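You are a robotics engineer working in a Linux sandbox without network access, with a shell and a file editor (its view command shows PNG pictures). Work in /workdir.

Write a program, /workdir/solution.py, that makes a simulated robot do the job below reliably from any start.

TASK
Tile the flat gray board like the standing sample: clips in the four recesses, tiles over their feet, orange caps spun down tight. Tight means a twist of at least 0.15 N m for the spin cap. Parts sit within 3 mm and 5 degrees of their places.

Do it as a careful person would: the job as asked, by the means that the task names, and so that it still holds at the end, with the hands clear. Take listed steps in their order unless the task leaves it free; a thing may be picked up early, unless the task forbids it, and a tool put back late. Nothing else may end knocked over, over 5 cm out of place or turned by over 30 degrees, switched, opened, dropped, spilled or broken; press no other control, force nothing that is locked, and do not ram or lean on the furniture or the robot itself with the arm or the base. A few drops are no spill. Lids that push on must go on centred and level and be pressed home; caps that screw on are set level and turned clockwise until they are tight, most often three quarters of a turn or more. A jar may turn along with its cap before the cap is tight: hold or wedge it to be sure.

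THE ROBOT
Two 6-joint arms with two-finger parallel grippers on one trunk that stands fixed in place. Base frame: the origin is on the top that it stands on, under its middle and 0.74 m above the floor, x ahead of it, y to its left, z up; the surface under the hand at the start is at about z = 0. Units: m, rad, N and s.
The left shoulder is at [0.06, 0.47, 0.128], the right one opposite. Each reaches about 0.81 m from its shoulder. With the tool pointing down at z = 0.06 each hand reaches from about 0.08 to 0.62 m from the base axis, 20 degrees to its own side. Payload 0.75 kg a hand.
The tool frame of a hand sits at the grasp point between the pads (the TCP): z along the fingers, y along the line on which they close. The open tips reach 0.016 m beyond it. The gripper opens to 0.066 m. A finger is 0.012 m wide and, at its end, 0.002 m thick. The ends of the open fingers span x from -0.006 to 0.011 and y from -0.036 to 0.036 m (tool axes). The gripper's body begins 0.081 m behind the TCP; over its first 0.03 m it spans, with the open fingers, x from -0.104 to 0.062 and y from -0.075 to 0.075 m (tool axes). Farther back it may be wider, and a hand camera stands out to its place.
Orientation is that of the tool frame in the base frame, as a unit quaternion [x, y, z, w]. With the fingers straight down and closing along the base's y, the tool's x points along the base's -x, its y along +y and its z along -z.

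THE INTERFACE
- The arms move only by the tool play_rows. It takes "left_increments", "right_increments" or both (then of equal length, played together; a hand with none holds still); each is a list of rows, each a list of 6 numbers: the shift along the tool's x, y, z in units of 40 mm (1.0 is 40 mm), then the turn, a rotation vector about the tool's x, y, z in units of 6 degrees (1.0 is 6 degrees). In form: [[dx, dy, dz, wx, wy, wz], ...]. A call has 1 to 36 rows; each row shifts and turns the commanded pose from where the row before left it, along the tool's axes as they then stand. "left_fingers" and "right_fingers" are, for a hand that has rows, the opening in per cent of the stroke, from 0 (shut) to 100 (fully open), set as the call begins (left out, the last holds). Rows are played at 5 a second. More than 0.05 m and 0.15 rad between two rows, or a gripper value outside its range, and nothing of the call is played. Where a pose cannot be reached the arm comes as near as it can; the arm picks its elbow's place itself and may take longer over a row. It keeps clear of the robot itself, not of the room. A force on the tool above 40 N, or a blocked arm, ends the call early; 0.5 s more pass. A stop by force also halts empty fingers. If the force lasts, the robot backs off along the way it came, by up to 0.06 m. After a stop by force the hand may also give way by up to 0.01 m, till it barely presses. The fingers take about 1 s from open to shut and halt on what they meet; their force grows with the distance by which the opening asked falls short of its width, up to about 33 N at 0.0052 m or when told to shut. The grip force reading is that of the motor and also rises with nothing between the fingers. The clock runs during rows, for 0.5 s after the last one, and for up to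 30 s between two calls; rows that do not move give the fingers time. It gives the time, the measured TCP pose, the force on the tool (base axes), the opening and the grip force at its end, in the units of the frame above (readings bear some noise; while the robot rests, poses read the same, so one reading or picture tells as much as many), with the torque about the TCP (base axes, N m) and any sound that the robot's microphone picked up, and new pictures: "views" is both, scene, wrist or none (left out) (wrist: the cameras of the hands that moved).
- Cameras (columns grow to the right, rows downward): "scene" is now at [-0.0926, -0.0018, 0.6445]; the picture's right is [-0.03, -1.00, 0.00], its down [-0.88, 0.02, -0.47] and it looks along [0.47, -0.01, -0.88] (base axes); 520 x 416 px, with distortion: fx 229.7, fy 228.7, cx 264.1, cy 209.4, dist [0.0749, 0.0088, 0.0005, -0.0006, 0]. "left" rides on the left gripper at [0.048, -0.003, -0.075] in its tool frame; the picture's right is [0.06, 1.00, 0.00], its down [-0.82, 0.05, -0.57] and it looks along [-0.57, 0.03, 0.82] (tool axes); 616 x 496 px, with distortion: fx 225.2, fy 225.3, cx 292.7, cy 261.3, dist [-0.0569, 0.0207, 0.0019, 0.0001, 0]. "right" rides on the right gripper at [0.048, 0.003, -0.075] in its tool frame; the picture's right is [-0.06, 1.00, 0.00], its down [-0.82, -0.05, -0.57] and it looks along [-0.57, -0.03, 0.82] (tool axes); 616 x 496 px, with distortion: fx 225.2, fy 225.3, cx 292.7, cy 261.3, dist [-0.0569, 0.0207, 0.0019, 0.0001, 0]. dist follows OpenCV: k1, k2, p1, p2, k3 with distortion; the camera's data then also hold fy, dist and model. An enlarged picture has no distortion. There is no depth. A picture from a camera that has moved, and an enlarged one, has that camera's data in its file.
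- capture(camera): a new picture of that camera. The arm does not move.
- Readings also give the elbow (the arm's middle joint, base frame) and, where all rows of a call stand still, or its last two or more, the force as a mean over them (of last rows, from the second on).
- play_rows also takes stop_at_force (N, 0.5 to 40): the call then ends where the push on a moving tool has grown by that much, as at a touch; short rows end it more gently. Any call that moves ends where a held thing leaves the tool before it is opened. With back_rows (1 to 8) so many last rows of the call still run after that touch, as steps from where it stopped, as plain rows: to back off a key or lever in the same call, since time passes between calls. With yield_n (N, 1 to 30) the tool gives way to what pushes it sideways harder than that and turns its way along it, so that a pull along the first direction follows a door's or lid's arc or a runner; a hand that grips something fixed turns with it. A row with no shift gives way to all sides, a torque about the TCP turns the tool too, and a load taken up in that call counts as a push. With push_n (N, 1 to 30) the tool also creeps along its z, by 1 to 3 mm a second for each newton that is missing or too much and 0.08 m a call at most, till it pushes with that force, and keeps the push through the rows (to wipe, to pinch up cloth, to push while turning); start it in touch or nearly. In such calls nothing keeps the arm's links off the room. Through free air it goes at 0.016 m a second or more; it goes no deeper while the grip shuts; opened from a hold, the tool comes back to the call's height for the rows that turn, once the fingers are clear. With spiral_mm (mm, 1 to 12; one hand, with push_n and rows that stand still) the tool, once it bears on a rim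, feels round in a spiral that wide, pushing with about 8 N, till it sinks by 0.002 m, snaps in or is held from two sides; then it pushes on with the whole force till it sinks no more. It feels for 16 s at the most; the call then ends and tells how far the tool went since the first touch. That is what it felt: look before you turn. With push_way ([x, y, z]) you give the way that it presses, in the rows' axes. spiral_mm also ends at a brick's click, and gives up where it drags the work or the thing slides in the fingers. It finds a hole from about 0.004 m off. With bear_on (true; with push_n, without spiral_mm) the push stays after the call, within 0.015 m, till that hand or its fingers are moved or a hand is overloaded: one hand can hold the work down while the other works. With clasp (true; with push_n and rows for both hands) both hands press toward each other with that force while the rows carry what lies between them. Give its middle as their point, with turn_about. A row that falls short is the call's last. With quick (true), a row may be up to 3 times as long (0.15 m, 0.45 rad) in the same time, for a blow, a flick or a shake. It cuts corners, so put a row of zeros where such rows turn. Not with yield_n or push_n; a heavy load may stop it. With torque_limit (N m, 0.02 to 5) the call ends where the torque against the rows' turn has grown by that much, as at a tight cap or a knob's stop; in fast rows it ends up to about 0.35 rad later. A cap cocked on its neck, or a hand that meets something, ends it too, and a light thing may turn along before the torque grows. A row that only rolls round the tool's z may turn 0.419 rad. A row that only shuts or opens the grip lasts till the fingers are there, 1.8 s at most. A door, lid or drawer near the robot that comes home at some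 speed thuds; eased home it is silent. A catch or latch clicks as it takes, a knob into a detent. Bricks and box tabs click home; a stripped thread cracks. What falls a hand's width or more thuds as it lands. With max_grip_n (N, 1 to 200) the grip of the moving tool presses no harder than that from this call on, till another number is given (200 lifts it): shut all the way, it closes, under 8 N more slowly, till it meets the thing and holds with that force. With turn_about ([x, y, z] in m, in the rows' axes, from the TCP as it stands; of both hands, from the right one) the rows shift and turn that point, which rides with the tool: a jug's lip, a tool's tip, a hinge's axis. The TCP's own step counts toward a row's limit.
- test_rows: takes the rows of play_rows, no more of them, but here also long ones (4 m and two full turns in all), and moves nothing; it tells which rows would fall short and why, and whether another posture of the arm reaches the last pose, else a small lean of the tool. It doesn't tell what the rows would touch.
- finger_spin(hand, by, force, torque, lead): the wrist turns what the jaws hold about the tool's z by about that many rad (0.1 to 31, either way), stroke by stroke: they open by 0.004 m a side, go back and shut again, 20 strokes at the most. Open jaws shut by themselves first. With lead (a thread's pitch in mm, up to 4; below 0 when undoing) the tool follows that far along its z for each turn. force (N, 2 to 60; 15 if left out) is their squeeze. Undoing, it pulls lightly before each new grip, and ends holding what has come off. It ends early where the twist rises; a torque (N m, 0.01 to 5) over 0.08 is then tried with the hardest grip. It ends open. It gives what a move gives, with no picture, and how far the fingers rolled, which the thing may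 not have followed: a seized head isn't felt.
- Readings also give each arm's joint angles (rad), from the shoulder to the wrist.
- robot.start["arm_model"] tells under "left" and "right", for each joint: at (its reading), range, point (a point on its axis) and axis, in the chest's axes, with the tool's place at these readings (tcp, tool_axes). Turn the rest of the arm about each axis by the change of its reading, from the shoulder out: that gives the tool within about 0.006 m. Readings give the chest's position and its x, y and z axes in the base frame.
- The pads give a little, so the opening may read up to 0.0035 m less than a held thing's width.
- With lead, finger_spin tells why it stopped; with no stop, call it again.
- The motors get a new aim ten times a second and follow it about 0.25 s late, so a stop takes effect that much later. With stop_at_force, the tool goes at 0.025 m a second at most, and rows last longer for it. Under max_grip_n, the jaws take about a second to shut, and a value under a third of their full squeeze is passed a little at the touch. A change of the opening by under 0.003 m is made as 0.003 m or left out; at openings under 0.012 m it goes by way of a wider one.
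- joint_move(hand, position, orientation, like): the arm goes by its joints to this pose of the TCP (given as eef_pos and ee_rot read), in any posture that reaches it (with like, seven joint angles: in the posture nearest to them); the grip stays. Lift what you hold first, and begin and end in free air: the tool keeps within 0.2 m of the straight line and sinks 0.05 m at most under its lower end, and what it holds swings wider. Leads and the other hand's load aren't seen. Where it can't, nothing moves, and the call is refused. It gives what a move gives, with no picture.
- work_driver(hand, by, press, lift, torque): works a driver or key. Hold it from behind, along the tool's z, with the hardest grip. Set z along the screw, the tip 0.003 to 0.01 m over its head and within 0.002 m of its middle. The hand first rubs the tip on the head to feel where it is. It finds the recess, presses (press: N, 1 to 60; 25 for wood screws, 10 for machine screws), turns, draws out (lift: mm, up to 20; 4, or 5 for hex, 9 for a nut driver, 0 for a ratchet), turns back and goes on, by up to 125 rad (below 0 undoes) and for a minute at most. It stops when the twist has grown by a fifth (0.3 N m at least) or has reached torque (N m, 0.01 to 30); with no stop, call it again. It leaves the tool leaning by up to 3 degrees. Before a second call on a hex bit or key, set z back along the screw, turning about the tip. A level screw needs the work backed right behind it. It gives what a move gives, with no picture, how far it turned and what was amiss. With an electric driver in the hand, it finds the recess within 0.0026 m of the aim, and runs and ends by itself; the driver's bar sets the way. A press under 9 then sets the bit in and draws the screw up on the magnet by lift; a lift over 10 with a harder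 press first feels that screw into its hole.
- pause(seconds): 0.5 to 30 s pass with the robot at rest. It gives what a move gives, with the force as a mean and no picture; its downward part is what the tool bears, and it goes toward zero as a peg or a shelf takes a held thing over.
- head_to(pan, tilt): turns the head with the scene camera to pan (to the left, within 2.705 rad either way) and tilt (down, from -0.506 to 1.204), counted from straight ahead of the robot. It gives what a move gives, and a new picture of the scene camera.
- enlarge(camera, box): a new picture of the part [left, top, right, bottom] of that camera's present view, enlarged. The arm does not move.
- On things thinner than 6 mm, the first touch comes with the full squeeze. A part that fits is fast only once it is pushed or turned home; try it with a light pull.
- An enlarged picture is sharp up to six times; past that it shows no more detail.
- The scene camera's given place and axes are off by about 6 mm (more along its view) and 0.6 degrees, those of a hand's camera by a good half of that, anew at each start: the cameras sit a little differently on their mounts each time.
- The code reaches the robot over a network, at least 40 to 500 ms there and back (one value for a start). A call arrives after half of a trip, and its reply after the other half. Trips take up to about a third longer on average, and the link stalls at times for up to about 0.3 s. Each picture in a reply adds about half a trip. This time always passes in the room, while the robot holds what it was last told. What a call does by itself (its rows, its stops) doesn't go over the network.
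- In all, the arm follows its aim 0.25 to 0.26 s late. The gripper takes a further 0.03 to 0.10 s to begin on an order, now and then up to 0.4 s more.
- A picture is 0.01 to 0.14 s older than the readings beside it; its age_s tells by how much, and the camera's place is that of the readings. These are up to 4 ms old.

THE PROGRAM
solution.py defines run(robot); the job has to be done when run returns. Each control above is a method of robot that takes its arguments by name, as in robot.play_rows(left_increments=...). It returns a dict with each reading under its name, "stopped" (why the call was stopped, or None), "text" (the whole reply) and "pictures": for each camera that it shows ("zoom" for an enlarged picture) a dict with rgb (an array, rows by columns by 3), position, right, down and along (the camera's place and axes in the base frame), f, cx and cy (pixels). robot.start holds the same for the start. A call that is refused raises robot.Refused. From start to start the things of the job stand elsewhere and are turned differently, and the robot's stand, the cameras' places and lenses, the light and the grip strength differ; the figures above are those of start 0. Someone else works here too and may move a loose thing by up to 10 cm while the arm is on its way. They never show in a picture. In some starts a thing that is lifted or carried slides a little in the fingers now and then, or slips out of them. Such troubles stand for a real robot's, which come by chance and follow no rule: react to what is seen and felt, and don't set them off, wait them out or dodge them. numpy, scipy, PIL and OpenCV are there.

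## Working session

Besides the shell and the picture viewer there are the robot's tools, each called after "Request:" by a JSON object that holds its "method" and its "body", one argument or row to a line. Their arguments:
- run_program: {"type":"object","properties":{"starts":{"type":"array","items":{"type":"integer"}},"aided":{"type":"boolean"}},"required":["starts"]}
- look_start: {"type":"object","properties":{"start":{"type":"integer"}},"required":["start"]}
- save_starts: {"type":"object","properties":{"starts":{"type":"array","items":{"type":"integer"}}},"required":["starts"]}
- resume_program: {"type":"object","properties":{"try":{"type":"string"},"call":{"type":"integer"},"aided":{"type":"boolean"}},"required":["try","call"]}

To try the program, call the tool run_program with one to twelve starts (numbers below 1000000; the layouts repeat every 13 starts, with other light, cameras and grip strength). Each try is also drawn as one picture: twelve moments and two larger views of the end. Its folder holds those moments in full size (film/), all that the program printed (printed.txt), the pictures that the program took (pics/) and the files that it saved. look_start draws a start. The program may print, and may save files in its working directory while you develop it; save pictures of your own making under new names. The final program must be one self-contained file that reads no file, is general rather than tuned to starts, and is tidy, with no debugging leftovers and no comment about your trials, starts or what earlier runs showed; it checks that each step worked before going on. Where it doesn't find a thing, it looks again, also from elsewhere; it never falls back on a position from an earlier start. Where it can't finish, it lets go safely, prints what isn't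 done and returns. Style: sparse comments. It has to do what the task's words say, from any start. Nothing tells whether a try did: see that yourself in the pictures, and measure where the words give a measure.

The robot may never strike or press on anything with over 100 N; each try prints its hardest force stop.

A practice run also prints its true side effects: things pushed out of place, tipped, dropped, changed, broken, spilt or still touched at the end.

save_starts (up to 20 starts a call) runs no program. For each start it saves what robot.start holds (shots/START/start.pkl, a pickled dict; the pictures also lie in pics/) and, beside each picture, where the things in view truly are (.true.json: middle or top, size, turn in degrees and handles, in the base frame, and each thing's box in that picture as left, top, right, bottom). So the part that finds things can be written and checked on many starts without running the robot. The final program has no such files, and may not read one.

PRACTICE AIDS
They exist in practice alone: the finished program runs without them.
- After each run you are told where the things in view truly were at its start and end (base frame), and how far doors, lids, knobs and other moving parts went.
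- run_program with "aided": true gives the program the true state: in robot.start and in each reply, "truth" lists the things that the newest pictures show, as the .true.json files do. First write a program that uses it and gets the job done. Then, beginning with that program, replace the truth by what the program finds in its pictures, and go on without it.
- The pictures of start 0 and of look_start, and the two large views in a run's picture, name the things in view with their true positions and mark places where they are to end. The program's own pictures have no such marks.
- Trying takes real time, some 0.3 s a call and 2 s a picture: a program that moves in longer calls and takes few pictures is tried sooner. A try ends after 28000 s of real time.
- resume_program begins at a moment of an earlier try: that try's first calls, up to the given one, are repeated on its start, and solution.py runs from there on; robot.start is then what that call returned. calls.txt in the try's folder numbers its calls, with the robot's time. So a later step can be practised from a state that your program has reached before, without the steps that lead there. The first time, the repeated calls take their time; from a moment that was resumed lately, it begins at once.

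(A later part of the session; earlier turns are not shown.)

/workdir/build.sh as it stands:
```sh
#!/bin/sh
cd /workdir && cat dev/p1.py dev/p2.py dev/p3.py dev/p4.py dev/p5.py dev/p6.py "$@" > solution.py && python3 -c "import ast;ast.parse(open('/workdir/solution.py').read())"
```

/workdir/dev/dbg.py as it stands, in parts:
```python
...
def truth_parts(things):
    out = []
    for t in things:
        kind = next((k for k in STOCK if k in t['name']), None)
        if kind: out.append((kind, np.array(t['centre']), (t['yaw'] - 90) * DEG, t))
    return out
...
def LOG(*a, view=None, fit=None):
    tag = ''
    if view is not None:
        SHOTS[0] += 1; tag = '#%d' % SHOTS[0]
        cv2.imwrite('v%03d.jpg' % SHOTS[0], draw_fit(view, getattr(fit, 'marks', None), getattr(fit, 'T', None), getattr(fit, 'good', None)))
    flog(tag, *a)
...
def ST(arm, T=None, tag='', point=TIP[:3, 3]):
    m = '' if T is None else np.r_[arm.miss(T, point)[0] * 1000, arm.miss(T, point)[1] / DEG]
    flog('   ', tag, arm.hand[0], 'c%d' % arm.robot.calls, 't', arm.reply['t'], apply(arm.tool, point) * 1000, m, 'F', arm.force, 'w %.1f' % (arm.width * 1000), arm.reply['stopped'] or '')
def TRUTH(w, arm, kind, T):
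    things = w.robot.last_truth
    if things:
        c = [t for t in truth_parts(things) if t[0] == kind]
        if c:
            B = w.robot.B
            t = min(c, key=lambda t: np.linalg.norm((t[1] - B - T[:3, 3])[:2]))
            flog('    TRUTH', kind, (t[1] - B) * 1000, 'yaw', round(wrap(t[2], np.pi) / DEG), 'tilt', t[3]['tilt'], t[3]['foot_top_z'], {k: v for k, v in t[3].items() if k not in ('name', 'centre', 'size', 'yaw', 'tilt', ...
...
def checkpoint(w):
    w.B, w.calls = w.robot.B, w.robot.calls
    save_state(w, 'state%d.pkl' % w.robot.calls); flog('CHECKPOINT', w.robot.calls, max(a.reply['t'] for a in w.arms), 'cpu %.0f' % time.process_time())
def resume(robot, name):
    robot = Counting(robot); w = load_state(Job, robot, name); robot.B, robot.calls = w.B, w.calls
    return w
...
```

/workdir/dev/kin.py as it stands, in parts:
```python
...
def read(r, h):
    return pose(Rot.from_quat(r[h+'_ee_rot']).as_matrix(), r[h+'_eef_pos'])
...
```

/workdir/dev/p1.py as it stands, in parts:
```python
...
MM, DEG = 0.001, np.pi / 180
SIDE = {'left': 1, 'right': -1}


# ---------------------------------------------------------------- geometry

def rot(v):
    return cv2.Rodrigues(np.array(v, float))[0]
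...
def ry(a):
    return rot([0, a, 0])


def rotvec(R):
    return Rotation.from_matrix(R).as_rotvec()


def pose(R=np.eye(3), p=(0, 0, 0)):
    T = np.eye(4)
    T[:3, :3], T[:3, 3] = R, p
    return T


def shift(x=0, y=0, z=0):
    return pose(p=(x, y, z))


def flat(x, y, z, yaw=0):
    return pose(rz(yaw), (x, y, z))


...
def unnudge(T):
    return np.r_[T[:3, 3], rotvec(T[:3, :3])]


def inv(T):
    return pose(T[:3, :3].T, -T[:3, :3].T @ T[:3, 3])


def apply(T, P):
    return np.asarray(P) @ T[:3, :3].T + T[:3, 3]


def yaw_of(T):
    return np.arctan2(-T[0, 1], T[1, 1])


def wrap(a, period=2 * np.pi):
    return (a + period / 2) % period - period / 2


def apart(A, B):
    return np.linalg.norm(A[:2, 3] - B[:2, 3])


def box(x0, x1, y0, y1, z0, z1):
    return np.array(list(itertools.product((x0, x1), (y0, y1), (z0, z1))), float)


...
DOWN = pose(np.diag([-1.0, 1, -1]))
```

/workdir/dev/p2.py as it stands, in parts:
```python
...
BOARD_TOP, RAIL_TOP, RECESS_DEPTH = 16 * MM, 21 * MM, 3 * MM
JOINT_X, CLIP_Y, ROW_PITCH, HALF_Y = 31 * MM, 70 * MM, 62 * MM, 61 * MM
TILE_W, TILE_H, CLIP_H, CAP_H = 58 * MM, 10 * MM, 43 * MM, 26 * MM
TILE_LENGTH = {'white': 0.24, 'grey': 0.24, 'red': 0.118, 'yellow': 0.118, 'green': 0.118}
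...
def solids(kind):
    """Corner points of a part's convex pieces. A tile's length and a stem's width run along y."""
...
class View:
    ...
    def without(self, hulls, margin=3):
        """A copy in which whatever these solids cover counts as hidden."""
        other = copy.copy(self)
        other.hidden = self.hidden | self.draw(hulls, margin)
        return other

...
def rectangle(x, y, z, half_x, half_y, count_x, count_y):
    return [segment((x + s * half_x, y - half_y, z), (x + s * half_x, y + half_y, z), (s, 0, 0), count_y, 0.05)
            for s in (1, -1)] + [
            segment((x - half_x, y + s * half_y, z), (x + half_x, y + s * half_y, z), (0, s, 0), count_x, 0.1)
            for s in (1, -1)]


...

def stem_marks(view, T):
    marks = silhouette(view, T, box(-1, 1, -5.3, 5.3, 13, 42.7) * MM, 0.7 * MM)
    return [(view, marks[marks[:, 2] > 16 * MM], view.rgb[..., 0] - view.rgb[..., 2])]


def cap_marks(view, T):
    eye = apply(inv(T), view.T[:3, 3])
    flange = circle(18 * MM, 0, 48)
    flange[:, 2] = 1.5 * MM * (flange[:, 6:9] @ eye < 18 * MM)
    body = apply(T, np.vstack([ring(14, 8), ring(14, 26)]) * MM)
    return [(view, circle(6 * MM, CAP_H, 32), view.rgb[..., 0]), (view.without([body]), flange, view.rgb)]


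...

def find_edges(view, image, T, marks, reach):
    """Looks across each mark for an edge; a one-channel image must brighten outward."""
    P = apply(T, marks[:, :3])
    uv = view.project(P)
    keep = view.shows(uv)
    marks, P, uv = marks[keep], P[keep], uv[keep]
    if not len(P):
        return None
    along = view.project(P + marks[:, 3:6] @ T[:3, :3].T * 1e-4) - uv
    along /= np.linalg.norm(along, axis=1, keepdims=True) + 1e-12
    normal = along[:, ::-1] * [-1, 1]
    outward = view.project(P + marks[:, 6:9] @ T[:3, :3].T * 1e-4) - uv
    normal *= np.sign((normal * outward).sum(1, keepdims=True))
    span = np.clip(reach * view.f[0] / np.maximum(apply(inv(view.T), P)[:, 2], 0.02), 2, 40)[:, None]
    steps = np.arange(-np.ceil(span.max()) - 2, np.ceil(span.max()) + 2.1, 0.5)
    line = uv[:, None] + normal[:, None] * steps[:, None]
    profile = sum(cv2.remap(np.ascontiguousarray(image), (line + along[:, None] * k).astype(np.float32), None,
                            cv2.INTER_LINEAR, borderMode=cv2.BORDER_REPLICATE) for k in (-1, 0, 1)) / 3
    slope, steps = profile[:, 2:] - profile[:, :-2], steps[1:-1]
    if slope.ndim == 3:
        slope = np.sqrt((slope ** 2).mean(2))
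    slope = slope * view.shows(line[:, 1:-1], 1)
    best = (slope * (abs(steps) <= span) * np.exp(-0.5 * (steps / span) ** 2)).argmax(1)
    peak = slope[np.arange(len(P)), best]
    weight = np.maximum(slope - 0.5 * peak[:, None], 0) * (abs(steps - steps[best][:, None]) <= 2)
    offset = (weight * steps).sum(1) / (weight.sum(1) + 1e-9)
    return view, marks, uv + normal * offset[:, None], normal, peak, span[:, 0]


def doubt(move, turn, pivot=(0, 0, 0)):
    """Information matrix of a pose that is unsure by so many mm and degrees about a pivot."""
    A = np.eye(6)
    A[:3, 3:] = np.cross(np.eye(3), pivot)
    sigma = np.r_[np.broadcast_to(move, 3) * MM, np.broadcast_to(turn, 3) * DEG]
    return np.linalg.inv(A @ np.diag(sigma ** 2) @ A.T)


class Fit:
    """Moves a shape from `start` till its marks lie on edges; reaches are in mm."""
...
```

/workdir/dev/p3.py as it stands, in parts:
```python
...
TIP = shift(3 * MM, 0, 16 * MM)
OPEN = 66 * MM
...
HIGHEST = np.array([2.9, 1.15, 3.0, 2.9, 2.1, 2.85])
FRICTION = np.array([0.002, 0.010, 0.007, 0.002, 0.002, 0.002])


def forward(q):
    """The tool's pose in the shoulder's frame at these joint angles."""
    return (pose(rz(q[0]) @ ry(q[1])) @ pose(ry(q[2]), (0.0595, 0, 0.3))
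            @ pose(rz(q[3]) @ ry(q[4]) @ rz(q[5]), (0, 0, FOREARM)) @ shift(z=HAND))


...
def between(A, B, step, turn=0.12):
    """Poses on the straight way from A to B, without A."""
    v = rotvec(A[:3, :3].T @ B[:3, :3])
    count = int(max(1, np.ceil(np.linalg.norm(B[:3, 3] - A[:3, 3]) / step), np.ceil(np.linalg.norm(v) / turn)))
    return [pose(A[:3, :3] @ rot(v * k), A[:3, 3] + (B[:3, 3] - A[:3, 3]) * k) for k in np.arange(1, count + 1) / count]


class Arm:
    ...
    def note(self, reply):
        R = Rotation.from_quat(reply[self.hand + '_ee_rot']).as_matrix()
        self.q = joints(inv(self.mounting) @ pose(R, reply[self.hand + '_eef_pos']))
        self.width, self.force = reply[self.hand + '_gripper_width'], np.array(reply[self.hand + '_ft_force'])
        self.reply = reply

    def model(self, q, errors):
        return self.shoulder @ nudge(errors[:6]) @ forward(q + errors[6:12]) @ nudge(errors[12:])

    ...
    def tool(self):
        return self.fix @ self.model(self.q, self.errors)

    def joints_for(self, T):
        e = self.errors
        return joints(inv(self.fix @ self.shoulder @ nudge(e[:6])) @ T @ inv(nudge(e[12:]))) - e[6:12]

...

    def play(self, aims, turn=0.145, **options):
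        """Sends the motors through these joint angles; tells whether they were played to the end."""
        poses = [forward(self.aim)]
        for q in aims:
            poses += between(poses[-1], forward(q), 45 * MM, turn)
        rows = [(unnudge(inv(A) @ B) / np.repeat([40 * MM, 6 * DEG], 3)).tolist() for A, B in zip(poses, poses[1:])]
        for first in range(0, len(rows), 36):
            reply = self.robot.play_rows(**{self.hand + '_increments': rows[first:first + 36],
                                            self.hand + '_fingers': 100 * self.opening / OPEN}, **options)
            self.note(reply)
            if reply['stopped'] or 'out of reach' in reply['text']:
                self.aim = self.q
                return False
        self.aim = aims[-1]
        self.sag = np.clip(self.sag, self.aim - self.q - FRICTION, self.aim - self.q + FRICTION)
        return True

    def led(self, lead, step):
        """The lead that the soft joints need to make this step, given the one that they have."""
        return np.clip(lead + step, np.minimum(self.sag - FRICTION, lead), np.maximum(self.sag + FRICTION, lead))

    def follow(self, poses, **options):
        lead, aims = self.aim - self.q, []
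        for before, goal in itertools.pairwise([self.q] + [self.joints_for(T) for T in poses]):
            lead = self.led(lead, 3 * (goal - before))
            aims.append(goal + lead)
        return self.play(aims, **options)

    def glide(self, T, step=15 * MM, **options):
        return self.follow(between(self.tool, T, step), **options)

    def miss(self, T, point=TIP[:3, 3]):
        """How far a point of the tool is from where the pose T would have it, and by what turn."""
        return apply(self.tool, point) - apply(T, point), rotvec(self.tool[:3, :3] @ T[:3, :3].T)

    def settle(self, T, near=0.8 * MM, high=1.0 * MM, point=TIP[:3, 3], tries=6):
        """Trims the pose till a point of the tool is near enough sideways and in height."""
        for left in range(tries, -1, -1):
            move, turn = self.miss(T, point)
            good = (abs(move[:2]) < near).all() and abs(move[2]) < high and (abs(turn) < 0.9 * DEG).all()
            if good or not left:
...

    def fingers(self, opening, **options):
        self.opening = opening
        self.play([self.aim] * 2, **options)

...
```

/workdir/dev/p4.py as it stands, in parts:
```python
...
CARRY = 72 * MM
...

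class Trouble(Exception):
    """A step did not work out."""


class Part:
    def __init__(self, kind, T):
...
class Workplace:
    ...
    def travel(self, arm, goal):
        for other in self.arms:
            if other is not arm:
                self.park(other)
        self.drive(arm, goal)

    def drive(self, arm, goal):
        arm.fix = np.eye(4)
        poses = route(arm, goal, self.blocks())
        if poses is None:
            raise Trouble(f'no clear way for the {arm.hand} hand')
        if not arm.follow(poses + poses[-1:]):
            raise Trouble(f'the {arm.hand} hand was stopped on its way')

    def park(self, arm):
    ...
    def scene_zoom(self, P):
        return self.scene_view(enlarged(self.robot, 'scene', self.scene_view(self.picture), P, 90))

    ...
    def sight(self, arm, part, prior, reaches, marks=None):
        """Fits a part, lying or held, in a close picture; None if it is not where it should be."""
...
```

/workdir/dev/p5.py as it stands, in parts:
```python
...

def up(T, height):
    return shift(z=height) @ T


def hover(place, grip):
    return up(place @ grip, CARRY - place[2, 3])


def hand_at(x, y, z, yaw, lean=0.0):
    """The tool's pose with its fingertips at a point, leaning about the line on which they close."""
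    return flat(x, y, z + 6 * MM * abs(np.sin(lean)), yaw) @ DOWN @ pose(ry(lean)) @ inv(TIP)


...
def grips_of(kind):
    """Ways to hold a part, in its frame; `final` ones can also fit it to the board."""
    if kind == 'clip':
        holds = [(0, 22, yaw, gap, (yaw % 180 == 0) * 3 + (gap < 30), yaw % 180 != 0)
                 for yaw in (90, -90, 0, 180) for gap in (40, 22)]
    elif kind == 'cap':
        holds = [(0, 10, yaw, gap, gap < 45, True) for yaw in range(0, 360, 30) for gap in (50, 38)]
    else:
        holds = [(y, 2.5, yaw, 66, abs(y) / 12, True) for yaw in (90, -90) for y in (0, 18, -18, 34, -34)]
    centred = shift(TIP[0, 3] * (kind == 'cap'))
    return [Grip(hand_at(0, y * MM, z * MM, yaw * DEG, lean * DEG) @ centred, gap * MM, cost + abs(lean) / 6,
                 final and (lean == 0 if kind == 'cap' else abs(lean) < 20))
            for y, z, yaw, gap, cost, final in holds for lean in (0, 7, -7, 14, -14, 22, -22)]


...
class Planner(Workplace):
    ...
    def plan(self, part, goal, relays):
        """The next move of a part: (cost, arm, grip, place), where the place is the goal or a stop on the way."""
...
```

View /workdir/tmp/m.png

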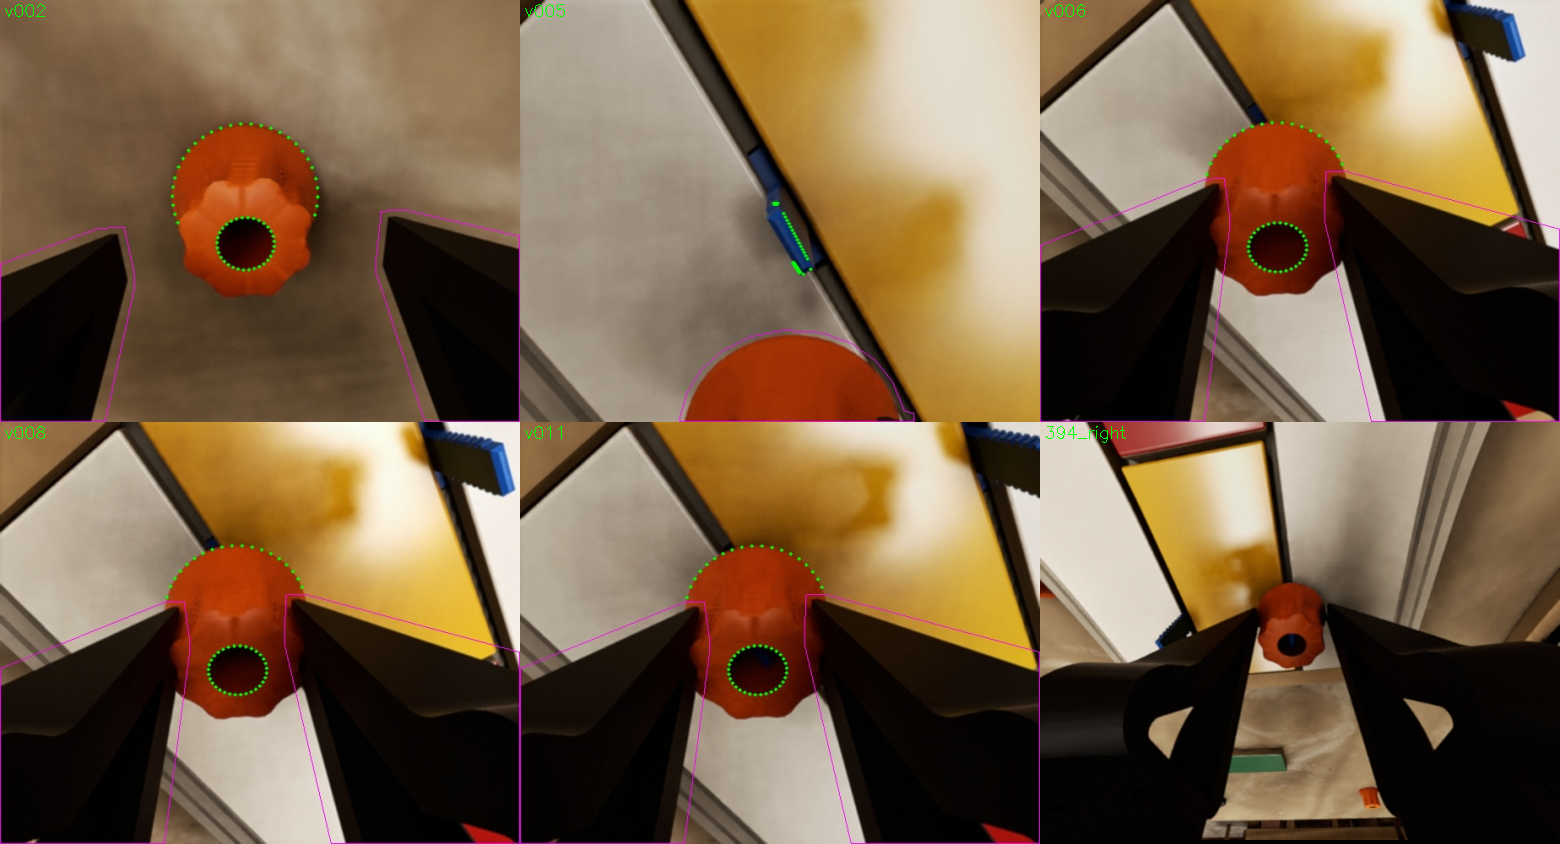

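```bash
cd /workdir && python3 - <<'E'
s=open('dev/p2.py').read()
old=s[s.index("def stem_marks("):s.index("def cap_marks(")]
s=s.replace(old,'''def stem_marks(view, T):
    return [(view, np.vstack(rectangle(0, 0, CLIP_H - 0.2 * MM, MM, 5 * MM, 8, 14)), view.rgb[..., 0] - view.rgb[..., 2])]


''')
s=s.replace('''def find_edges(''','''def end_marks(kind):
    ends = np.vstack(rectangle(0, 0, TILE_H, TILE_W / 2, TILE_LENGTH[kind] / 2 - 0.5 * MM, 24, 1)[2:])
    return lambda view, T: [(view, ends, view.rgb)]


def find_edges(''')
open('dev/p2.py','w').write(s)

s=open('dev/p3.py').read()
old=s[s.index("    def play(self"):s.index("    def fingers(self")]
new='''    def play(self, aims, turn=0.145, **options):
        """Sends the motors through these joint angles; tells whether a stop that was asked for ended it."""
        poses = [forward(self.aim)]
        for q in aims:
            poses += between(poses[-1], forward(q), 45 * MM, turn)
        rows = [(unnudge(inv(A) @ B) / np.repeat([40 * MM, 6 * DEG], 3)).tolist() for A, B in zip(poses, poses[1:])]
        for first in range(0, len(rows), 36):
            reply = self.robot.play_rows(**{self.hand + '_increments': rows[first:first + 36],
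                                            self.hand + '_fingers': 100 * self.opening / OPEN}, **options)
            self.note(reply)
            if reply['stopped'] or 'out of reach' in reply['text']:
                self.aim = self.q
                if 'torque_limit' in options and 'torque' in (reply['stopped'] or ''):
                    return True
                raise Trouble(f'the {self.hand} hand did not get through its move')
        self.aim = aims[-1]
        if not self.touching:
            self.sag = np.clip(self.sag, self.aim - self.q - FRICTION, self.aim - self.q + FRICTION)
        return False

    @property
    def touching(self):
        return self.force[2] > 4.5

    def led(self, lead, step):
        """The lead that the soft joints need to make this step, given the one that they have."""
        return np.clip(lead + step, np.minimum(self.sag - FRICTION, lead), np.maximum(self.sag + FRICTION, lead))

    def follow(self, poses):
        lead, aims = self.aim - self.q, []
        for before, goal in itertools.pairwise([self.q] + [self.joints_for(T) for T in poses]):
            if abs(goal - before).max() > 1:
                raise Trouble(f'the {self.hand} arm cannot turn that way')
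            lead = self.led(lead, 3 * (goal - before))
            aims.append(goal + lead)
        self.play(aims)

    def glide(self, T, step=15 * MM, within=np.inf):
        for _ in range(3):
            self.follow(between(self.tool, T, step))
            if np.linalg.norm(self.miss(T)[0]) < within:
                break

    def miss(self, T, point=TIP[:3, 3]):
        """How far a point of the tool is from where the pose T would have it, and by what turn."""
        return apply(self.tool, point) - apply(T, point), rotvec(self.tool[:3, :3] @ T[:3, :3].T)

    def trim(self, move, turn, point):
        """Takes out a small miss, mostly with the light joints, since the shoulder sticks."""
        weights = 1 / np.r_[0.3 * MM, 0.3 * MM, 0.6 * MM, 0.8 * DEG, 0.8 * DEG, 0.15 * DEG]
        J = np.column_stack([np.concatenate(self.miss(self.fix @ self.model(self.q - d, self.errors), point))
                             for d in np.eye(6) * 1e-4]) / 1e-4 * weights[:, None]
        step = -np.linalg.solve(J.T @ J + np.diag(EASE ** -2), J.T @ (np.r_[move, turn] * weights))
        step = np.clip(step, -0.03, 0.03) * (abs(step) > 0.0015)
        lead = self.aim - self.q
        if not step[1] and not self.touching:
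            lead[1] = self.sag[1]
        self.play([self.q + lead + step + np.sign(step) * SLACK * (step * (lead - self.sag) < 0)])

    def settle(self, T, near, high, point=TIP[:3, 3], tries=7):
        """Trims the pose till a point of the tool is near enough, sideways and in height."""
        limits = np.r_[np.broadcast_to(near, 2), high]
        for left in range(tries, -1, -1):
            move, turn = self.miss(T, point)
            good = (abs(move) < limits).all() and (abs(turn) < np.array([1.2, 1.2, 0.5]) * DEG).all()
            if good or not left:
                return good
            if abs(move[2]) > high + 3 * MM or abs(turn[:2]).max() > 1.5 * DEG:
                self.glide(T, 8 * MM)
            else:
                self.trim(move * (abs(move) > limits * [0.5, 0.5, 1]), turn, point)

    def sink(self, T, point, tries=6):
        """Goes straight down to a pose or till it touches; gives the height that was left."""
        for left in range(tries, -1, -1):
            move, turn = self.miss(T, point)
            if move[2] < 0.6 * MM or self.touching or not left:
                return move[2]
            if move[2] > 3.5 * MM and left > tries - 3:
                self.glide(up(T, min(move[2] / 5, 2 * MM)), 6 * MM)
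            else:
                self.trim(move * (abs(move) > 0.4 * MM), turn, point)

'''
s=s.replace(old,new)
s=s.replace("FRICTION = np.array([0.002, 0.010, 0.007, 0.002, 0.002, 0.002])\n","""FRICTION = np.array([0.002, 0.011, 0.007, 0.002, 0.003, 0.002])
SLACK = np.array([0.001, 0.008, 0.004, 0.002, 0.002, 0.002])
EASE = np.array([0.003, 0.0015, 0.012, 0.015, 0.015, 0.05])
""")
open('dev/p3.py','w').write(s)

s=open('dev/p5.py').read()
s=s.replace('''def up(T, height):
    return shift(z=height) @ T


''','')
s=s.replace("final and (lean == 0 if kind == 'cap' else abs(lean) < 20))","final)")
open('dev/p5.py','w').write(s)
s=open('dev/p1.py').read()
s=s.replace('''def flat(x''','''def up(T, height):
    return shift(z=height) @ T


def flat(x''')
s=s.replace("SIDE = {'left': 1, 'right': -1}\n","SIDE = {'left': 1, 'right': -1}\n\n\nclass Trouble(Exception):\n    \"\"\"A step did not work out.\"\"\"\n")
open('dev/p1.py','w').write(s)
s=open('dev/p4.py').read()
s=s.replace('''class Trouble(Exception):
    """A step did not work out."""


''','')
s=s.replace('''        if not arm.follow(poses + poses[-1:]):
            raise Trouble(f'the {arm.hand} hand was stopped on its way')
''','''        arm.follow(poses + poses[-1:])
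''')
open('dev/p4.py','w').write(s)
E
cat > dev/p6.py <<'E'


# ---------------------------------------------------------------- moving parts

GRIP_WIDTH = {'clip': (0.4 * MM, 13 * MM), 'cap': (20 * MM, 31 * MM)}


def height_of(kind):
    return np.vstack(solids(kind))[:, 2].max()


def lying(T, z):
    return flat(*T[:2, 3], z, yaw_of(T))


class Handler(Planner):
    """Picks parts up and sets them down, checking each step."""

    def holds(self, arm, part):
        low, high = GRIP_WIDTH.get(part.kind, (53 * MM, 60 * MM))
        return low < arm.width < high

    def pick(self, part, arm, grip):
        arm.opening = grip.opening
        self.travel(arm, hover(part.T, grip.T))
        above = height_of(part.kind) - (grip.T @ TIP)[2, 3] + 8 * MM
        for height, prior, reaches in ((above, doubt((5, 5, 2), (0.5, 0.5, 8)), (6, 4, 2.5, 1.5, 1, 1)),
                                       (0, doubt((2, 2, 1), (0.5, 0.5, 2)), (3, 2, 1.5, 1, 1))):
            fit = self.sight(arm, part, prior, reaches)
            if fit is None:
                raise Trouble(f'a {part.kind} part is no longer in its place')
            part.T = fit.T
            arm.glide(up(part.T @ grip.T, height + 2 * MM))
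        arm.settle(part.T @ grip.T, 1.2 * MM, 1.5 * MM)
        ST(arm, part.T @ grip.T, 'grasp')
        arm.fingers(0)
        if not self.holds(arm, part):
            raise Trouble(f'the fingers missed a {part.kind} part')
        part.in_hand, arm.held = inv(arm.tool) @ part.T, part
        part.in_hand[1, 3] = inv(grip.T)[1, 3]
        arm.glide(hover(part.T, grip.T), within=6 * MM)
        self.check_hold(arm)

    def check_hold(self, arm):
        """Measures anew how the part sits in the fingers."""
        part = arm.held
        turn = (2, 2, 0.1) if part.kind == 'cap' else (2.5, 0.4, 1)
        fit = self.holds(arm, part) and self.sight(arm, part, doubt(2, turn, apply(inv(part.in_hand), TIP[:3, 3])), (4, 2.5, 1.5, 1, 1))
        if not fit:
            raise Trouble(f'a {part.kind} part slipped')
        part.in_hand = inv(arm.tool) @ fit.T

    def lengthwise(self, kind, T):
        """Refines a tile's place along its length by both its ends, as the head sees them."""
        view = self.scene_zoom(apply(T, box(-0.04, 0.04, -0.135, 0.135, 0, 0.01)))
        fit = Fit([view], end_marks(kind), T, doubt((0.01, 3, 0.01), 0.01), (4, 2.5, 1.5, 1.5))
        LOG('lengthwise', unnudge(inv(T) @ fit.T) * U, 'y %.2f' % (fit.T[1, 3] * 1000), 'share %.2f n %d' % (fit.share, fit.count), view=view, fit=fit)
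        return fit.T if fit.count > 34 else T

    def carry(self, arm, place, height):
        """Takes the held part to this height over a place."""
        self.travel(arm, hover(place, inv(arm.held.in_hand)))
        arm.glide(up(place @ inv(arm.held.in_hand), height))
        self.check_hold(arm)

    def align(self, arm, place, near, high=2 * MM):
        in_hand = arm.held.in_hand
        good = arm.settle(place @ inv(in_hand), near, high, in_hand[:3, 3])
        ST(arm, place @ inv(in_hand), 'aligned', in_hand[:3, 3])
        return good

    def sink(self, arm, place):
        in_hand = arm.held.in_hand
        gap = arm.sink(place @ inv(in_hand), in_hand[:3, 3])
        ST(arm, place @ inv(in_hand), 'sunk', in_hand[:3, 3])
        return gap

    def release(self, arm, opening):
        part = arm.held
        part.T = arm.tool @ part.in_hand
        arm.fingers(opening)
        part.in_hand = arm.held = None
        arm.glide(up(arm.tool, CARRY - part.T[2, 3]), within=8 * MM)

    def set_down(self, arm, place, opening):
        part = arm.held
        self.carry(arm, place, 10 * MM)
        self.sink(arm, place)
        self.release(arm, opening)
        part.T = lying(part.T, place[2, 3])

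    def fetch(self, kind, goal):
        """Ends with a part of this kind in a hand that can fit it at the goal."""
        for _ in range(4):
            loose = sorted((p for p in self.parts if p.kind == kind and not p.done), key=lambda p: apart(p.T, goal))
            moves = sorted(((self.plan(p, goal, False), p) for p in loose), key=lambda m: m[0][0] if m[0] else np.inf)
            direct = bool(moves and moves[0][0])
            move, part = moves[0] if direct else next(((m, p) for p in loose for m in [self.plan(p, goal, True)] if m), (None, None))
            if move is None:
                break
            _, arm, grip, place = move
            LOG('fetch', kind, part.T[:3, 3] * 1000, arm.hand, 'direct' if direct else 'relay', place[:3, 3] * 1000, 'lean %.0f' % (np.arcsin(grip.T[0, 0] * 0 + grip.T[2, 0]) / DEG), 'y %.0f' % ((grip.T @ TIP)[1, 3] * 1000), 'cost %.1f' % move[0])
            self.pick(part, arm, grip)
            if direct:
                return arm, grip, place
            self.set_down(arm, place, grip.opening)
        raise Trouble(f'no {kind} part can be got at')


# ---------------------------------------------------------------- the job

FLOOR = BOARD_TOP - RECESS_DEPTH
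STEM_TOP, TILE_TOP, THREAD_START, PITCH = FLOOR + CLIP_H, BOARD_TOP + TILE_H, 37 * MM, 2 * MM
SEARCH = np.array([(0, 0), (0, 0), (1, 0), (-1, 0), (0, 1), (0, -1), (0, 0)]) * 0.9 * MM


class Job(Handler):

    def seat_clip(self, x, y):
        arm, grip, place = self.fetch('clip', shift(x + 0.3 * MM * np.sign(x), y, FLOOR + 0.6 * MM))
        part = arm.held
        self.carry(arm, place, 10 * MM)
        for dx, dy in SEARCH:
            self.align(arm, shift(dx, dy, 6.5 * MM) @ place, 0.6 * MM, 3 * MM)
            if self.sink(arm, shift(dx, dy) @ place) < 1.3 * MM:
                break
        self.release(arm, grip.opening)
        part.T = place
        fit = self.sight(arm, part, doubt(2, (4, 4, 3)), (2.5, 1.5, 1, 1), seated_marks)
        TRUTH(self, arm, part.kind, fit.T if fit else place)
        part.T, part.done = lying(fit.T, FLOOR), True

    def lower_tile(self, arm, place):
        part = arm.held
        self.align(arm, up(place, 9 * MM), 1.0 * MM, 3 * MM)
        self.check_hold(arm)
        part.in_hand = inv(arm.tool) @ self.lengthwise(part.kind, arm.tool @ part.in_hand)
        TRUTH(self, arm, part.kind, arm.tool @ part.in_hand)
        self.align(arm, up(place, 9 * MM), 0.7 * MM, 3 * MM)
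        self.sink(arm, place)
        self.release(arm, OPEN)
        self.measure_tile(arm, part)

    def measure_tile(self, arm, part):
        part.T = lying(part.T, BOARD_TOP)
        fit = self.sight(arm, part, doubt((2, 2, 0.3), (0.3, 0.3, 2)), (2.5, 1.5, 1, 1))
        part.T = self.lengthwise(part.kind, lying(fit.T, BOARD_TOP))
        TRUTH(self, arm, part.kind, part.T)

    def lay_half(self, kind, y):
        stems = [p.T[0, 3] for p in self.parts if p.kind == 'clip' and p.T[1, 3] * y > 0]
        arm, grip, place = self.fetch(kind, shift(np.mean(stems), y - 0.4 * MM * np.sign(y), BOARD_TOP))
        part = arm.held
        entry = STEM_TOP - BOARD_TOP
        self.carry(arm, place, entry + 8 * MM)
        for dx, _ in SEARCH[:4]:
            self.align(arm, shift(dx, 0, entry + 4.5 * MM) @ place, (0.6 * MM, 1.5 * MM), 3 * MM)
            if self.sink(arm, shift(dx, 0, entry - 6 * MM) @ place) < 3 * MM:
                break
        self.lower_tile(arm, place)
        part.done = True

    def lay_long(self, kind, x):
        side = np.sign(x)
        edge = max(side * p.T[0, 3] for p in self.parts if p.done and p.kind in TILE_LENGTH and abs(p.T[0, 3]) < 0.03)
        arm, grip, place = self.fetch(kind, shift(x + side * (edge + 11 * MM), 0, BOARD_TOP))
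        part = arm.held
        self.carry(arm, place, 14 * MM)
        self.lower_tile(arm, place)
        for _ in range(3):
            if abs(part.T[0, 3]) < ROW_PITCH + 1.2 * MM:
                break
            self.push_in(arm, part)
            self.measure_tile(arm, part)
        part.done = True

    def push_in(self, arm, part):
        """Slides a long tile up to the stems with one finger; the hand leans so that the other clears the tiles."""
        side, yaw = np.sign(part.T[0, 3]), np.sign(yaw_of(arm.tool)) * 90 * DEG
        leaning = [pose(ry(side * 11 * DEG)) @ hand_at(-side * OPEN / 2, 0, 0, yaw, lean * DEG)
                   for lean in (0, 7, -7, 14, -14, 22, -22)]
        start, end = (shift(side * (x + TILE_W / 2), part.T[1, 3], BOARD_TOP + 3.5 * MM)
                      for x in (abs(part.T[0, 3]) + 4 * MM, ROW_PITCH - 0.5 * MM))
        hand = next(T for T in leaning if arm.reaches(up(start @ T, 0.03), 0.1))
        tip = inv(hand)[:3, 3]
        arm.glide(up(start @ hand, 0.016))
        arm.settle(up(start @ hand, 0.012), 1.5 * MM, 5 * MM, tip)
        arm.settle(start @ hand, 2 * MM, 1.5 * MM, tip)
        ST(arm, start @ hand, 'beside', tip)
        arm.glide(shift(side * MM) @ end @ hand, 3 * MM)
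        ST(arm, end @ hand, 'pushed', tip)
        for _ in range(5):
            move, turn = arm.miss(end @ hand, tip)
            if side * move[0] < 0.7 * MM:
                break
            arm.trim(move * [0.8, 0.5, abs(move[2]) > 1.5 * MM], turn, tip)
            ST(arm, end @ hand, 'pushed', tip)
        arm.glide(shift(side * 6 * MM, 0, 2 * MM) @ arm.tool)
        arm.glide(up(arm.tool, 0.05))
        part.T = flat(side * ROW_PITCH, part.T[1, 3], BOARD_TOP, yaw_of(part.T))

    def mount_cap(self, clip, wrong=(0, 0)):
        arm, grip, place = self.fetch('cap', shift(*clip.T[:2, 3], THREAD_START))
        part = arm.held
        entry = STEM_TOP - THREAD_START
        facing = (place @ grip.T)[:2, 0]
        self.carry(arm, shift(*facing / np.linalg.norm(facing) * -0.032) @ place, entry + 12 * MM)
        view = arm.view(apply(clip.T, box(-0.015, 0.015, -0.015, 0.015, CLIP_H, CLIP_H)))
        view = view.without([apply(arm.tool @ part.in_hand, s) for s in solids('cap')], 6)
        fit = Fit([view], stem_marks, clip.T, doubt((2, 2, 0.1), (0.05, 0.05, 2)), (2.5, 1.5, 1, 0.6, 0.6))
        LOG('stem', unnudge(inv(clip.T) @ fit.T) * U, fit.share, fit.count, view=view, fit=fit)
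        TRUTH(self, arm, 'clip', fit.T)
        if fit.count > 25:
            clip.T = lying(fit.T, FLOOR)
        place = shift(*(clip.T - place)[:2, 3] + wrong) @ place
        arm.glide(up(place @ inv(part.in_hand), entry + 9 * MM), 8 * MM)
        for dy, dx in SEARCH:
            self.align(arm, shift(dx, dy, entry + 5 * MM) @ place, (1.0 * MM, 0.5 * MM), 3.5 * MM)
            if self.sink(arm, shift(dx, dy, entry - 7 * MM) @ place) < 3 * MM:
                break
        self.align(arm, up(place, 7 * MM), 1.0 * MM, 5 * MM)
        self.sink(arm, up(place, MM))
        self.release(arm, grip.opening)
        part.done = True
        return part

    def tighten(self, cap, x, y):
        """Spins a cap down stroke by stroke; the hand follows it, pressing lightly, till the twist has grown."""
        def over(arm, height, roll):
            T = shift(x, y, height) @ DOWN @ shift(z=-TIP[2, 3])
            return T @ flat(0, 0, 0, roll - arm.joints_for(T)[5])
        arm = min(self.arms, key=lambda a: apart(a.shoulder, cap.T))
        arm.opening = 40 * MM
        self.travel(arm, over(arm, CARRY, -2.5))
        axis = np.array([0, 0, TIP[2, 3]])
        for stroke in range(12):
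            fit = self.sight(arm, cap, doubt((1.5, 1.5, 2), (1.5, 1.5, 0.1)), (3, 2, 1, 1))
            cap.T = fit.T
            TRUTH(self, arm, 'cap', cap.T)
            arm.settle(over(arm, cap.T[2, 3] + 15 * MM, -2.5), 0.7 * MM, 3 * MM, axis)
            ST(arm, over(arm, cap.T[2, 3] + 15 * MM, -2.5), 'ready', axis)
            arm.fingers(0)
            free, start = arm.aim, arm.q
            down = (arm.joints_for(up(arm.tool, -MM)) - start) / MM
            count = 35
            aims = [free + down * (min(k, 3) / 3 * 2.5 * MM + k / count * 5 / (2 * np.pi) * PITCH) + np.eye(6)[5] * 5 * k / count for k in range(1, count + 1)]
            stopped = arm.play(aims, torque_limit=0.2)
            ST(arm, None, 'turned', axis); LOG('        ', arm.q[5], arm.reply[arm.hand + '_torque'])
            if stopped:
                break
            arm.opening = 40 * MM
            arm.play([arm.aim - down * 2.5 * MM] * 2)
            arm.play([np.r_[arm.aim[:5], a] for a in np.linspace(arm.aim[5], -2.5, 14)[1:]], 0.41)
        return arm
E
cat > dev/x5.py <<'E'
def ALL(w, arm):
    r = w.robot.capture(camera='scene')
    r2 = w.robot.capture(camera=arm.hand)
    seen = {}
    for k, c, y, t in truth_parts(r['truth']) + truth_parts(r2['truth']):
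        c = (c - w.robot.B) * 1000
        if abs(c[0]) < 100 and abs(c[1]) < 100: seen[k + str(c.round())] = (round(wrap(y, np.pi) / DEG), t['tilt'])
    LOG('      ', *(k.replace(' ', '').replace('.', ',') + str(v) for k, v in seen.items()))
def run(robot):
    w = resume(robot, '/workdir/runs/013_start1/state309.pkl')
    clip = next(p for p in w.parts if p.kind == 'clip' and p.T[0, 3] > 0 and p.T[1, 3] < 0)
    cap = w.mount_cap(clip)
    checkpoint(w)
    arm = w.tighten(cap, JOINT_X, -CLIP_Y)
    checkpoint(w)
    ALL(w, arm)
    for k in range(10):
        arm.play([arm.aim + np.eye(6)[5] * 0.03] * 2)
        LOG('q6 %.3f lead %.1f' % (arm.q[5], (arm.aim - arm.q)[5] * 1000), arm.reply['right_torque'], arm.force)
    ALL(w, arm)
E
./build.sh dev/dbg.py dev/x5.py
```

```text
(no output)
```

Request:
{"method": "resume_program", "body": {
  "try": "013_start1",
  "call": 309,
  "aided": true
}}

```text
start 1: the program ran to its end; ended at 578 s after 94 calls; force stops 0; side effects: tl cap2 is still touched; picture: runs/019_start1/film.png
truly, at the start (base frame, m): red half tile middle [0.376, -0.382, 0.005], turned -105.0 degrees; yellow half tile middle [0.202, -0.225, 0.005], turned 10.0 degrees; white long tile middle [0.114, 0.221, 0.005], turned -115.0 degrees; white long tile middle [0.521, 0.301, 0.005], turned -118.0 degrees; leveling clip middle [0.373, -0.153, 0.022], turned -91.0 degrees; leveling clip middle [0.463, -0.083, 0.022], turned 103.0 degrees; leveling clip middle [0.317, -0.199, 0.022], turned 124.0 degrees; leveling clip middle [0.41, -0.199, 0.022], turned 118.0 degrees; spin cap middle [0.563, -0.229, 0.013], turned -165.0 degrees; spin cap middle [0.183, -0.034, 0.013], turned -14.0 degrees; spin cap middle [0.42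, -0.262, 0.013], turned 47.0 degrees; spin cap middle [0.456, -0.481, 0.013], turned 101.0 degrees; green half tile middle [0.255, -0.315, 0.005], turned 0.0 degrees; grey long tile middle [0.325, 0.31, 0.005], turned -90.0 degrees
truly, at the end (base frame, m): red half tile middle [0.32, 0.062, 0.021], turned 90.0 degrees; yellow half tile middle [0.319, -0.059, 0.021], turned 88.0 degrees; white long tile middle [0.382, -0.001, 0.021], turned -90.0 degrees; white long tile middle [0.257, -0.001, 0.021], turned 90.0 degrees; leveling clip middle [0.29, 0.069, 0.035], turned -90.0 degrees; leveling clip middle [0.288, -0.07, 0.035], turned 90.0 degrees; leveling clip middle [0.35, 0.071, 0.035], turned -90.0 degrees; leveling clip middle [0.35, -0.07, 0.035], turned 86.0 degrees; spin cap middle [0.563, -0.229, 0.013], turned -165.0 degrees; spin cap middle [0.183, -0.034, 0.013], turned -14.0 degrees; spin cap middle [0.35, -0.07, 0.039], turned 66.0 degrees; spin cap middle [0.456, -0.481, 0.013], turned 101.0 degrees; green half tile middle [0.255, -0.315, 0.005], turned 0.0 degrees; grey long tile middle [0.325, 0.31, 0.005], turned -90.0 degrees
```

```bash
cd /workdir && cut -c1-250 runs/019_start1/log.txt | sed 's/  */ /g' | grep -v "sight cap"
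```

```text
 fetch cap [ 100.1 -261.91 0. ] right direct [ 31.69 -70.96 37. ] lean 0 y -1 cost 0.0
 grasp r c316 t 446.4 [ 95.97 -263.42 11.66] [-0.69 0.46 0.09 -0.21 -0.09 -0.25] F [0.9 1.8 1.2] w 50.0 
#5 stem [-0. 1.15 0.04 0. -0. -0.79] 0.7045454545454546 31
 TRUTH clip [ 32. -70. 35.] yaw 0 tilt 0 [0.013, 0.056] {} est [ 31.68 -69.8 13.04] -0.8
 aligned r c325 t 456.4 [ 32.27 -70.01 62.3 ] [ 0.59 -0.21 1.3 0.15 0.1 0.12] F [ 0.3 1.3 -0.6] w 25.3 
 sunk r c331 t 461.9 [ 31.39 -70.25 47.11] [-0.29 -0.44 -1.89 0.29 0.03 0.04] F [0.6 0. 0.6] w 25.3 
 aligned r c331 t 461.9 [ 31.39 -70.25 47.11] [-0.29 -0.44 3.11 0.29 0.03 0.04] F [0.6 0. 0.6] w 25.3 
 sunk r c333 t 463.9 [ 30.99 -69.49 38.58] [-0.69 0.31 0.58 -0.18 -0.09 0.1 ] F [-0.2 0.8 7.8] w 25.3 
CHECKPOINT 335 467.4 cpu 5
 TRUTH cap [ 31. -69. 51.] yaw -7 tilt 0 [0.038, 0.064] {} est [ 30.77 -69.54 38.89] 30.1
 ready r c339 t 474.6 [ 31.69 -70.45 55. ] [ 0.69 -0.45 1.11 0.53 -0.29 0.08] F [1.8 1.8 0.5] w 40.3 
 turned r c341 t 483.7 [ 30.06 -70.44 51.94] F [-0.9 -0.8 0.6] w 25.5 
 2.486566509628232 [0.14, -0.03, 0.07]
 TRUTH cap [ 30. -70. 49.] yaw 68 tilt 0 [0.036, 0.062] {} est [ 30.72 -69.92 36.49] 30.1
 ready r c351 t 494.2 [ 32.01 -69.62 52.74] [ 1.01 0.38 1.24 0.98 -0.23 -0.16] F [0.8 1.1 0.6] w 40.5 
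 turned r c353 t 503.3 [ 29.51 -68.49 50.94] F [0.9 1.1 1.2] w 25.6 
 2.4875170912912177 [0.09, -0.05, 0.04]
 TRUTH cap [ 31. -70. 46.] yaw -27 tilt 0 [0.033, 0.059] {} est [ 30.63 -69.81 34.36] 30.1
 ready r c362 t 513.0 [ 31.57 -70.61 52.22] [ 0.57 -0.61 2.86 0.62 -0.16 0.07] F [-0.7 -1. -0.8] w 39.5 
 turned r c364 t 522.1 [ 30.2 -70.2 50.57] F [-0.9 -0.1 0. ] w 27.4 
 2.4848795471636835 [-0.03, 0.11, 0.04]
 TRUTH cap [ 31. -70. 44.] yaw 48 tilt 0 [0.031, 0.057] {} est [ 30.81 -69.92 31.87] 30.1
 ready r c374 t 533.1 [ 31.97 -70.46 48.22] [ 0.97 -0.46 1.35 0.88 -0.36 -0.07] F [ 1.1 1.5 -0.5] w 40.3 
 turned r c376 t 542.2 [ 30.2 -70.13 46.21] F [-0.1 0.4 0.3] w 25.5 
 2.494025448502666 [-0.07, 0.1, 0.0]
 TRUTH cap [ 31. -70. 41.] yaw -59 tilt 0 [0.028, 0.054] {} est [ 31.04 -69.48 29.76] 30.1
 ready r c380 t 547.6 [ 30.71 -70.15 47.34] [-0.29 -0.15 2.57 0.85 -0.14 0.16] F [-0.5 0.2 -1. ] w 39.5 
 turned r c382 t 556.7 [ 29.65 -69.14 46.25] F [ 0.3 -0.2 0.9] w 25.5 
 2.4743598729362324 [-0.1, -0.05, 0.09]
 TRUTH cap [ 31. -70. 39.] yaw 25 tilt 0 [0.026, 0.052] {} est [ 30.49 -69.78 27.64] 30.1
 ready r c387 t 562.9 [ 31.58 -70.04 42.9 ] [ 0.58 -0.04 0.26 1.02 -0.59 0.26] F [ 0.7 2.1 -0.1] w 40.5 
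 !! c389 play_rows stopped in row 9 (right hand): the torque grew by the amount asked; the commanded pose is now the measured one ["right joints allow a turn about the tool's z of: [4.363, -1.571]", 'stopped in row 9 (right hand): the torque grew 
 turned r c389 t 566.7 [ 32.36 -71.64 41.69] F [-0.8 -0.2 0.2] w 25.5 stopped in row 9 (right hand): the torque grew by the amount asked; the commanded pose is now the measured one
 -1.3988473438947668 [0.01, -0.01, -0.19]
CHECKPOINT 389 566.7 cpu 5
 red[0,62,21,](0, 0) yellow[-1,-60,21,](0, 0) white[61,-1,21,](1, 0) white[-63,-1,21,](0, 0) clip[-30,69,35,](0, 0) clip[-32,-70,35,](0, 0) clip[30,71,35,](0, 0) clip[30,-70,35,](-3, 0) cap[30,-70,39,](-20, 0)
 q6 -1.400 lead 30.8 [-0.12, 0.24, 0.06] [-0.5 0.2 0. ]
 q6 -1.387 lead 48.4 [0.01, 0.0, 0.19] [-1.2 -0.7 -0.3]
 q6 -1.375 lead 65.9 [-0.22, 0.09, 0.34] [ 0.7 0.9 -0.9]
 q6 -1.347 lead 67.7 [-0.17, 0.07, 0.32] [-0.1 0.4 0.3]
 q6 -1.318 lead 68.7 [-0.18, 0.03, 0.34] [2.7 1.1 2.5]
 q6 -1.288 lead 69.0 [-0.1, -0.03, 0.35] [ 0.9 -1.1 0.3]
 q6 -1.255 lead 66.4 [-0.06, -0.02, 0.31] [-0.1 -2. 0.9]
 q6 -1.224 lead 65.3 [-0.04, 0.03, 0.31] [ 0.3 -2.3 -0.3]
 q6 -1.189 lead 60.2 [-0.14, 0.1, 0.3] [-0.1 -0.4 1.4]
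 q6 -1.154 lead 55.1 [-0.15, 0.22, 0.31] [ 0.7 -0.6 4.6]
 red[0,62,21,](0, 0) yellow[-1,-59,21,](-2, 0) white[62,-1,21,](0, 0) white[-63,-1,21,](0, 0) clip[-30,69,35,](0, 0) clip[-32,-70,35,](0, 0) clip[30,71,35,](0, 0) clip[30,-70,35,](-4, 0) cap[30,-70,39,](-24, 0)
```

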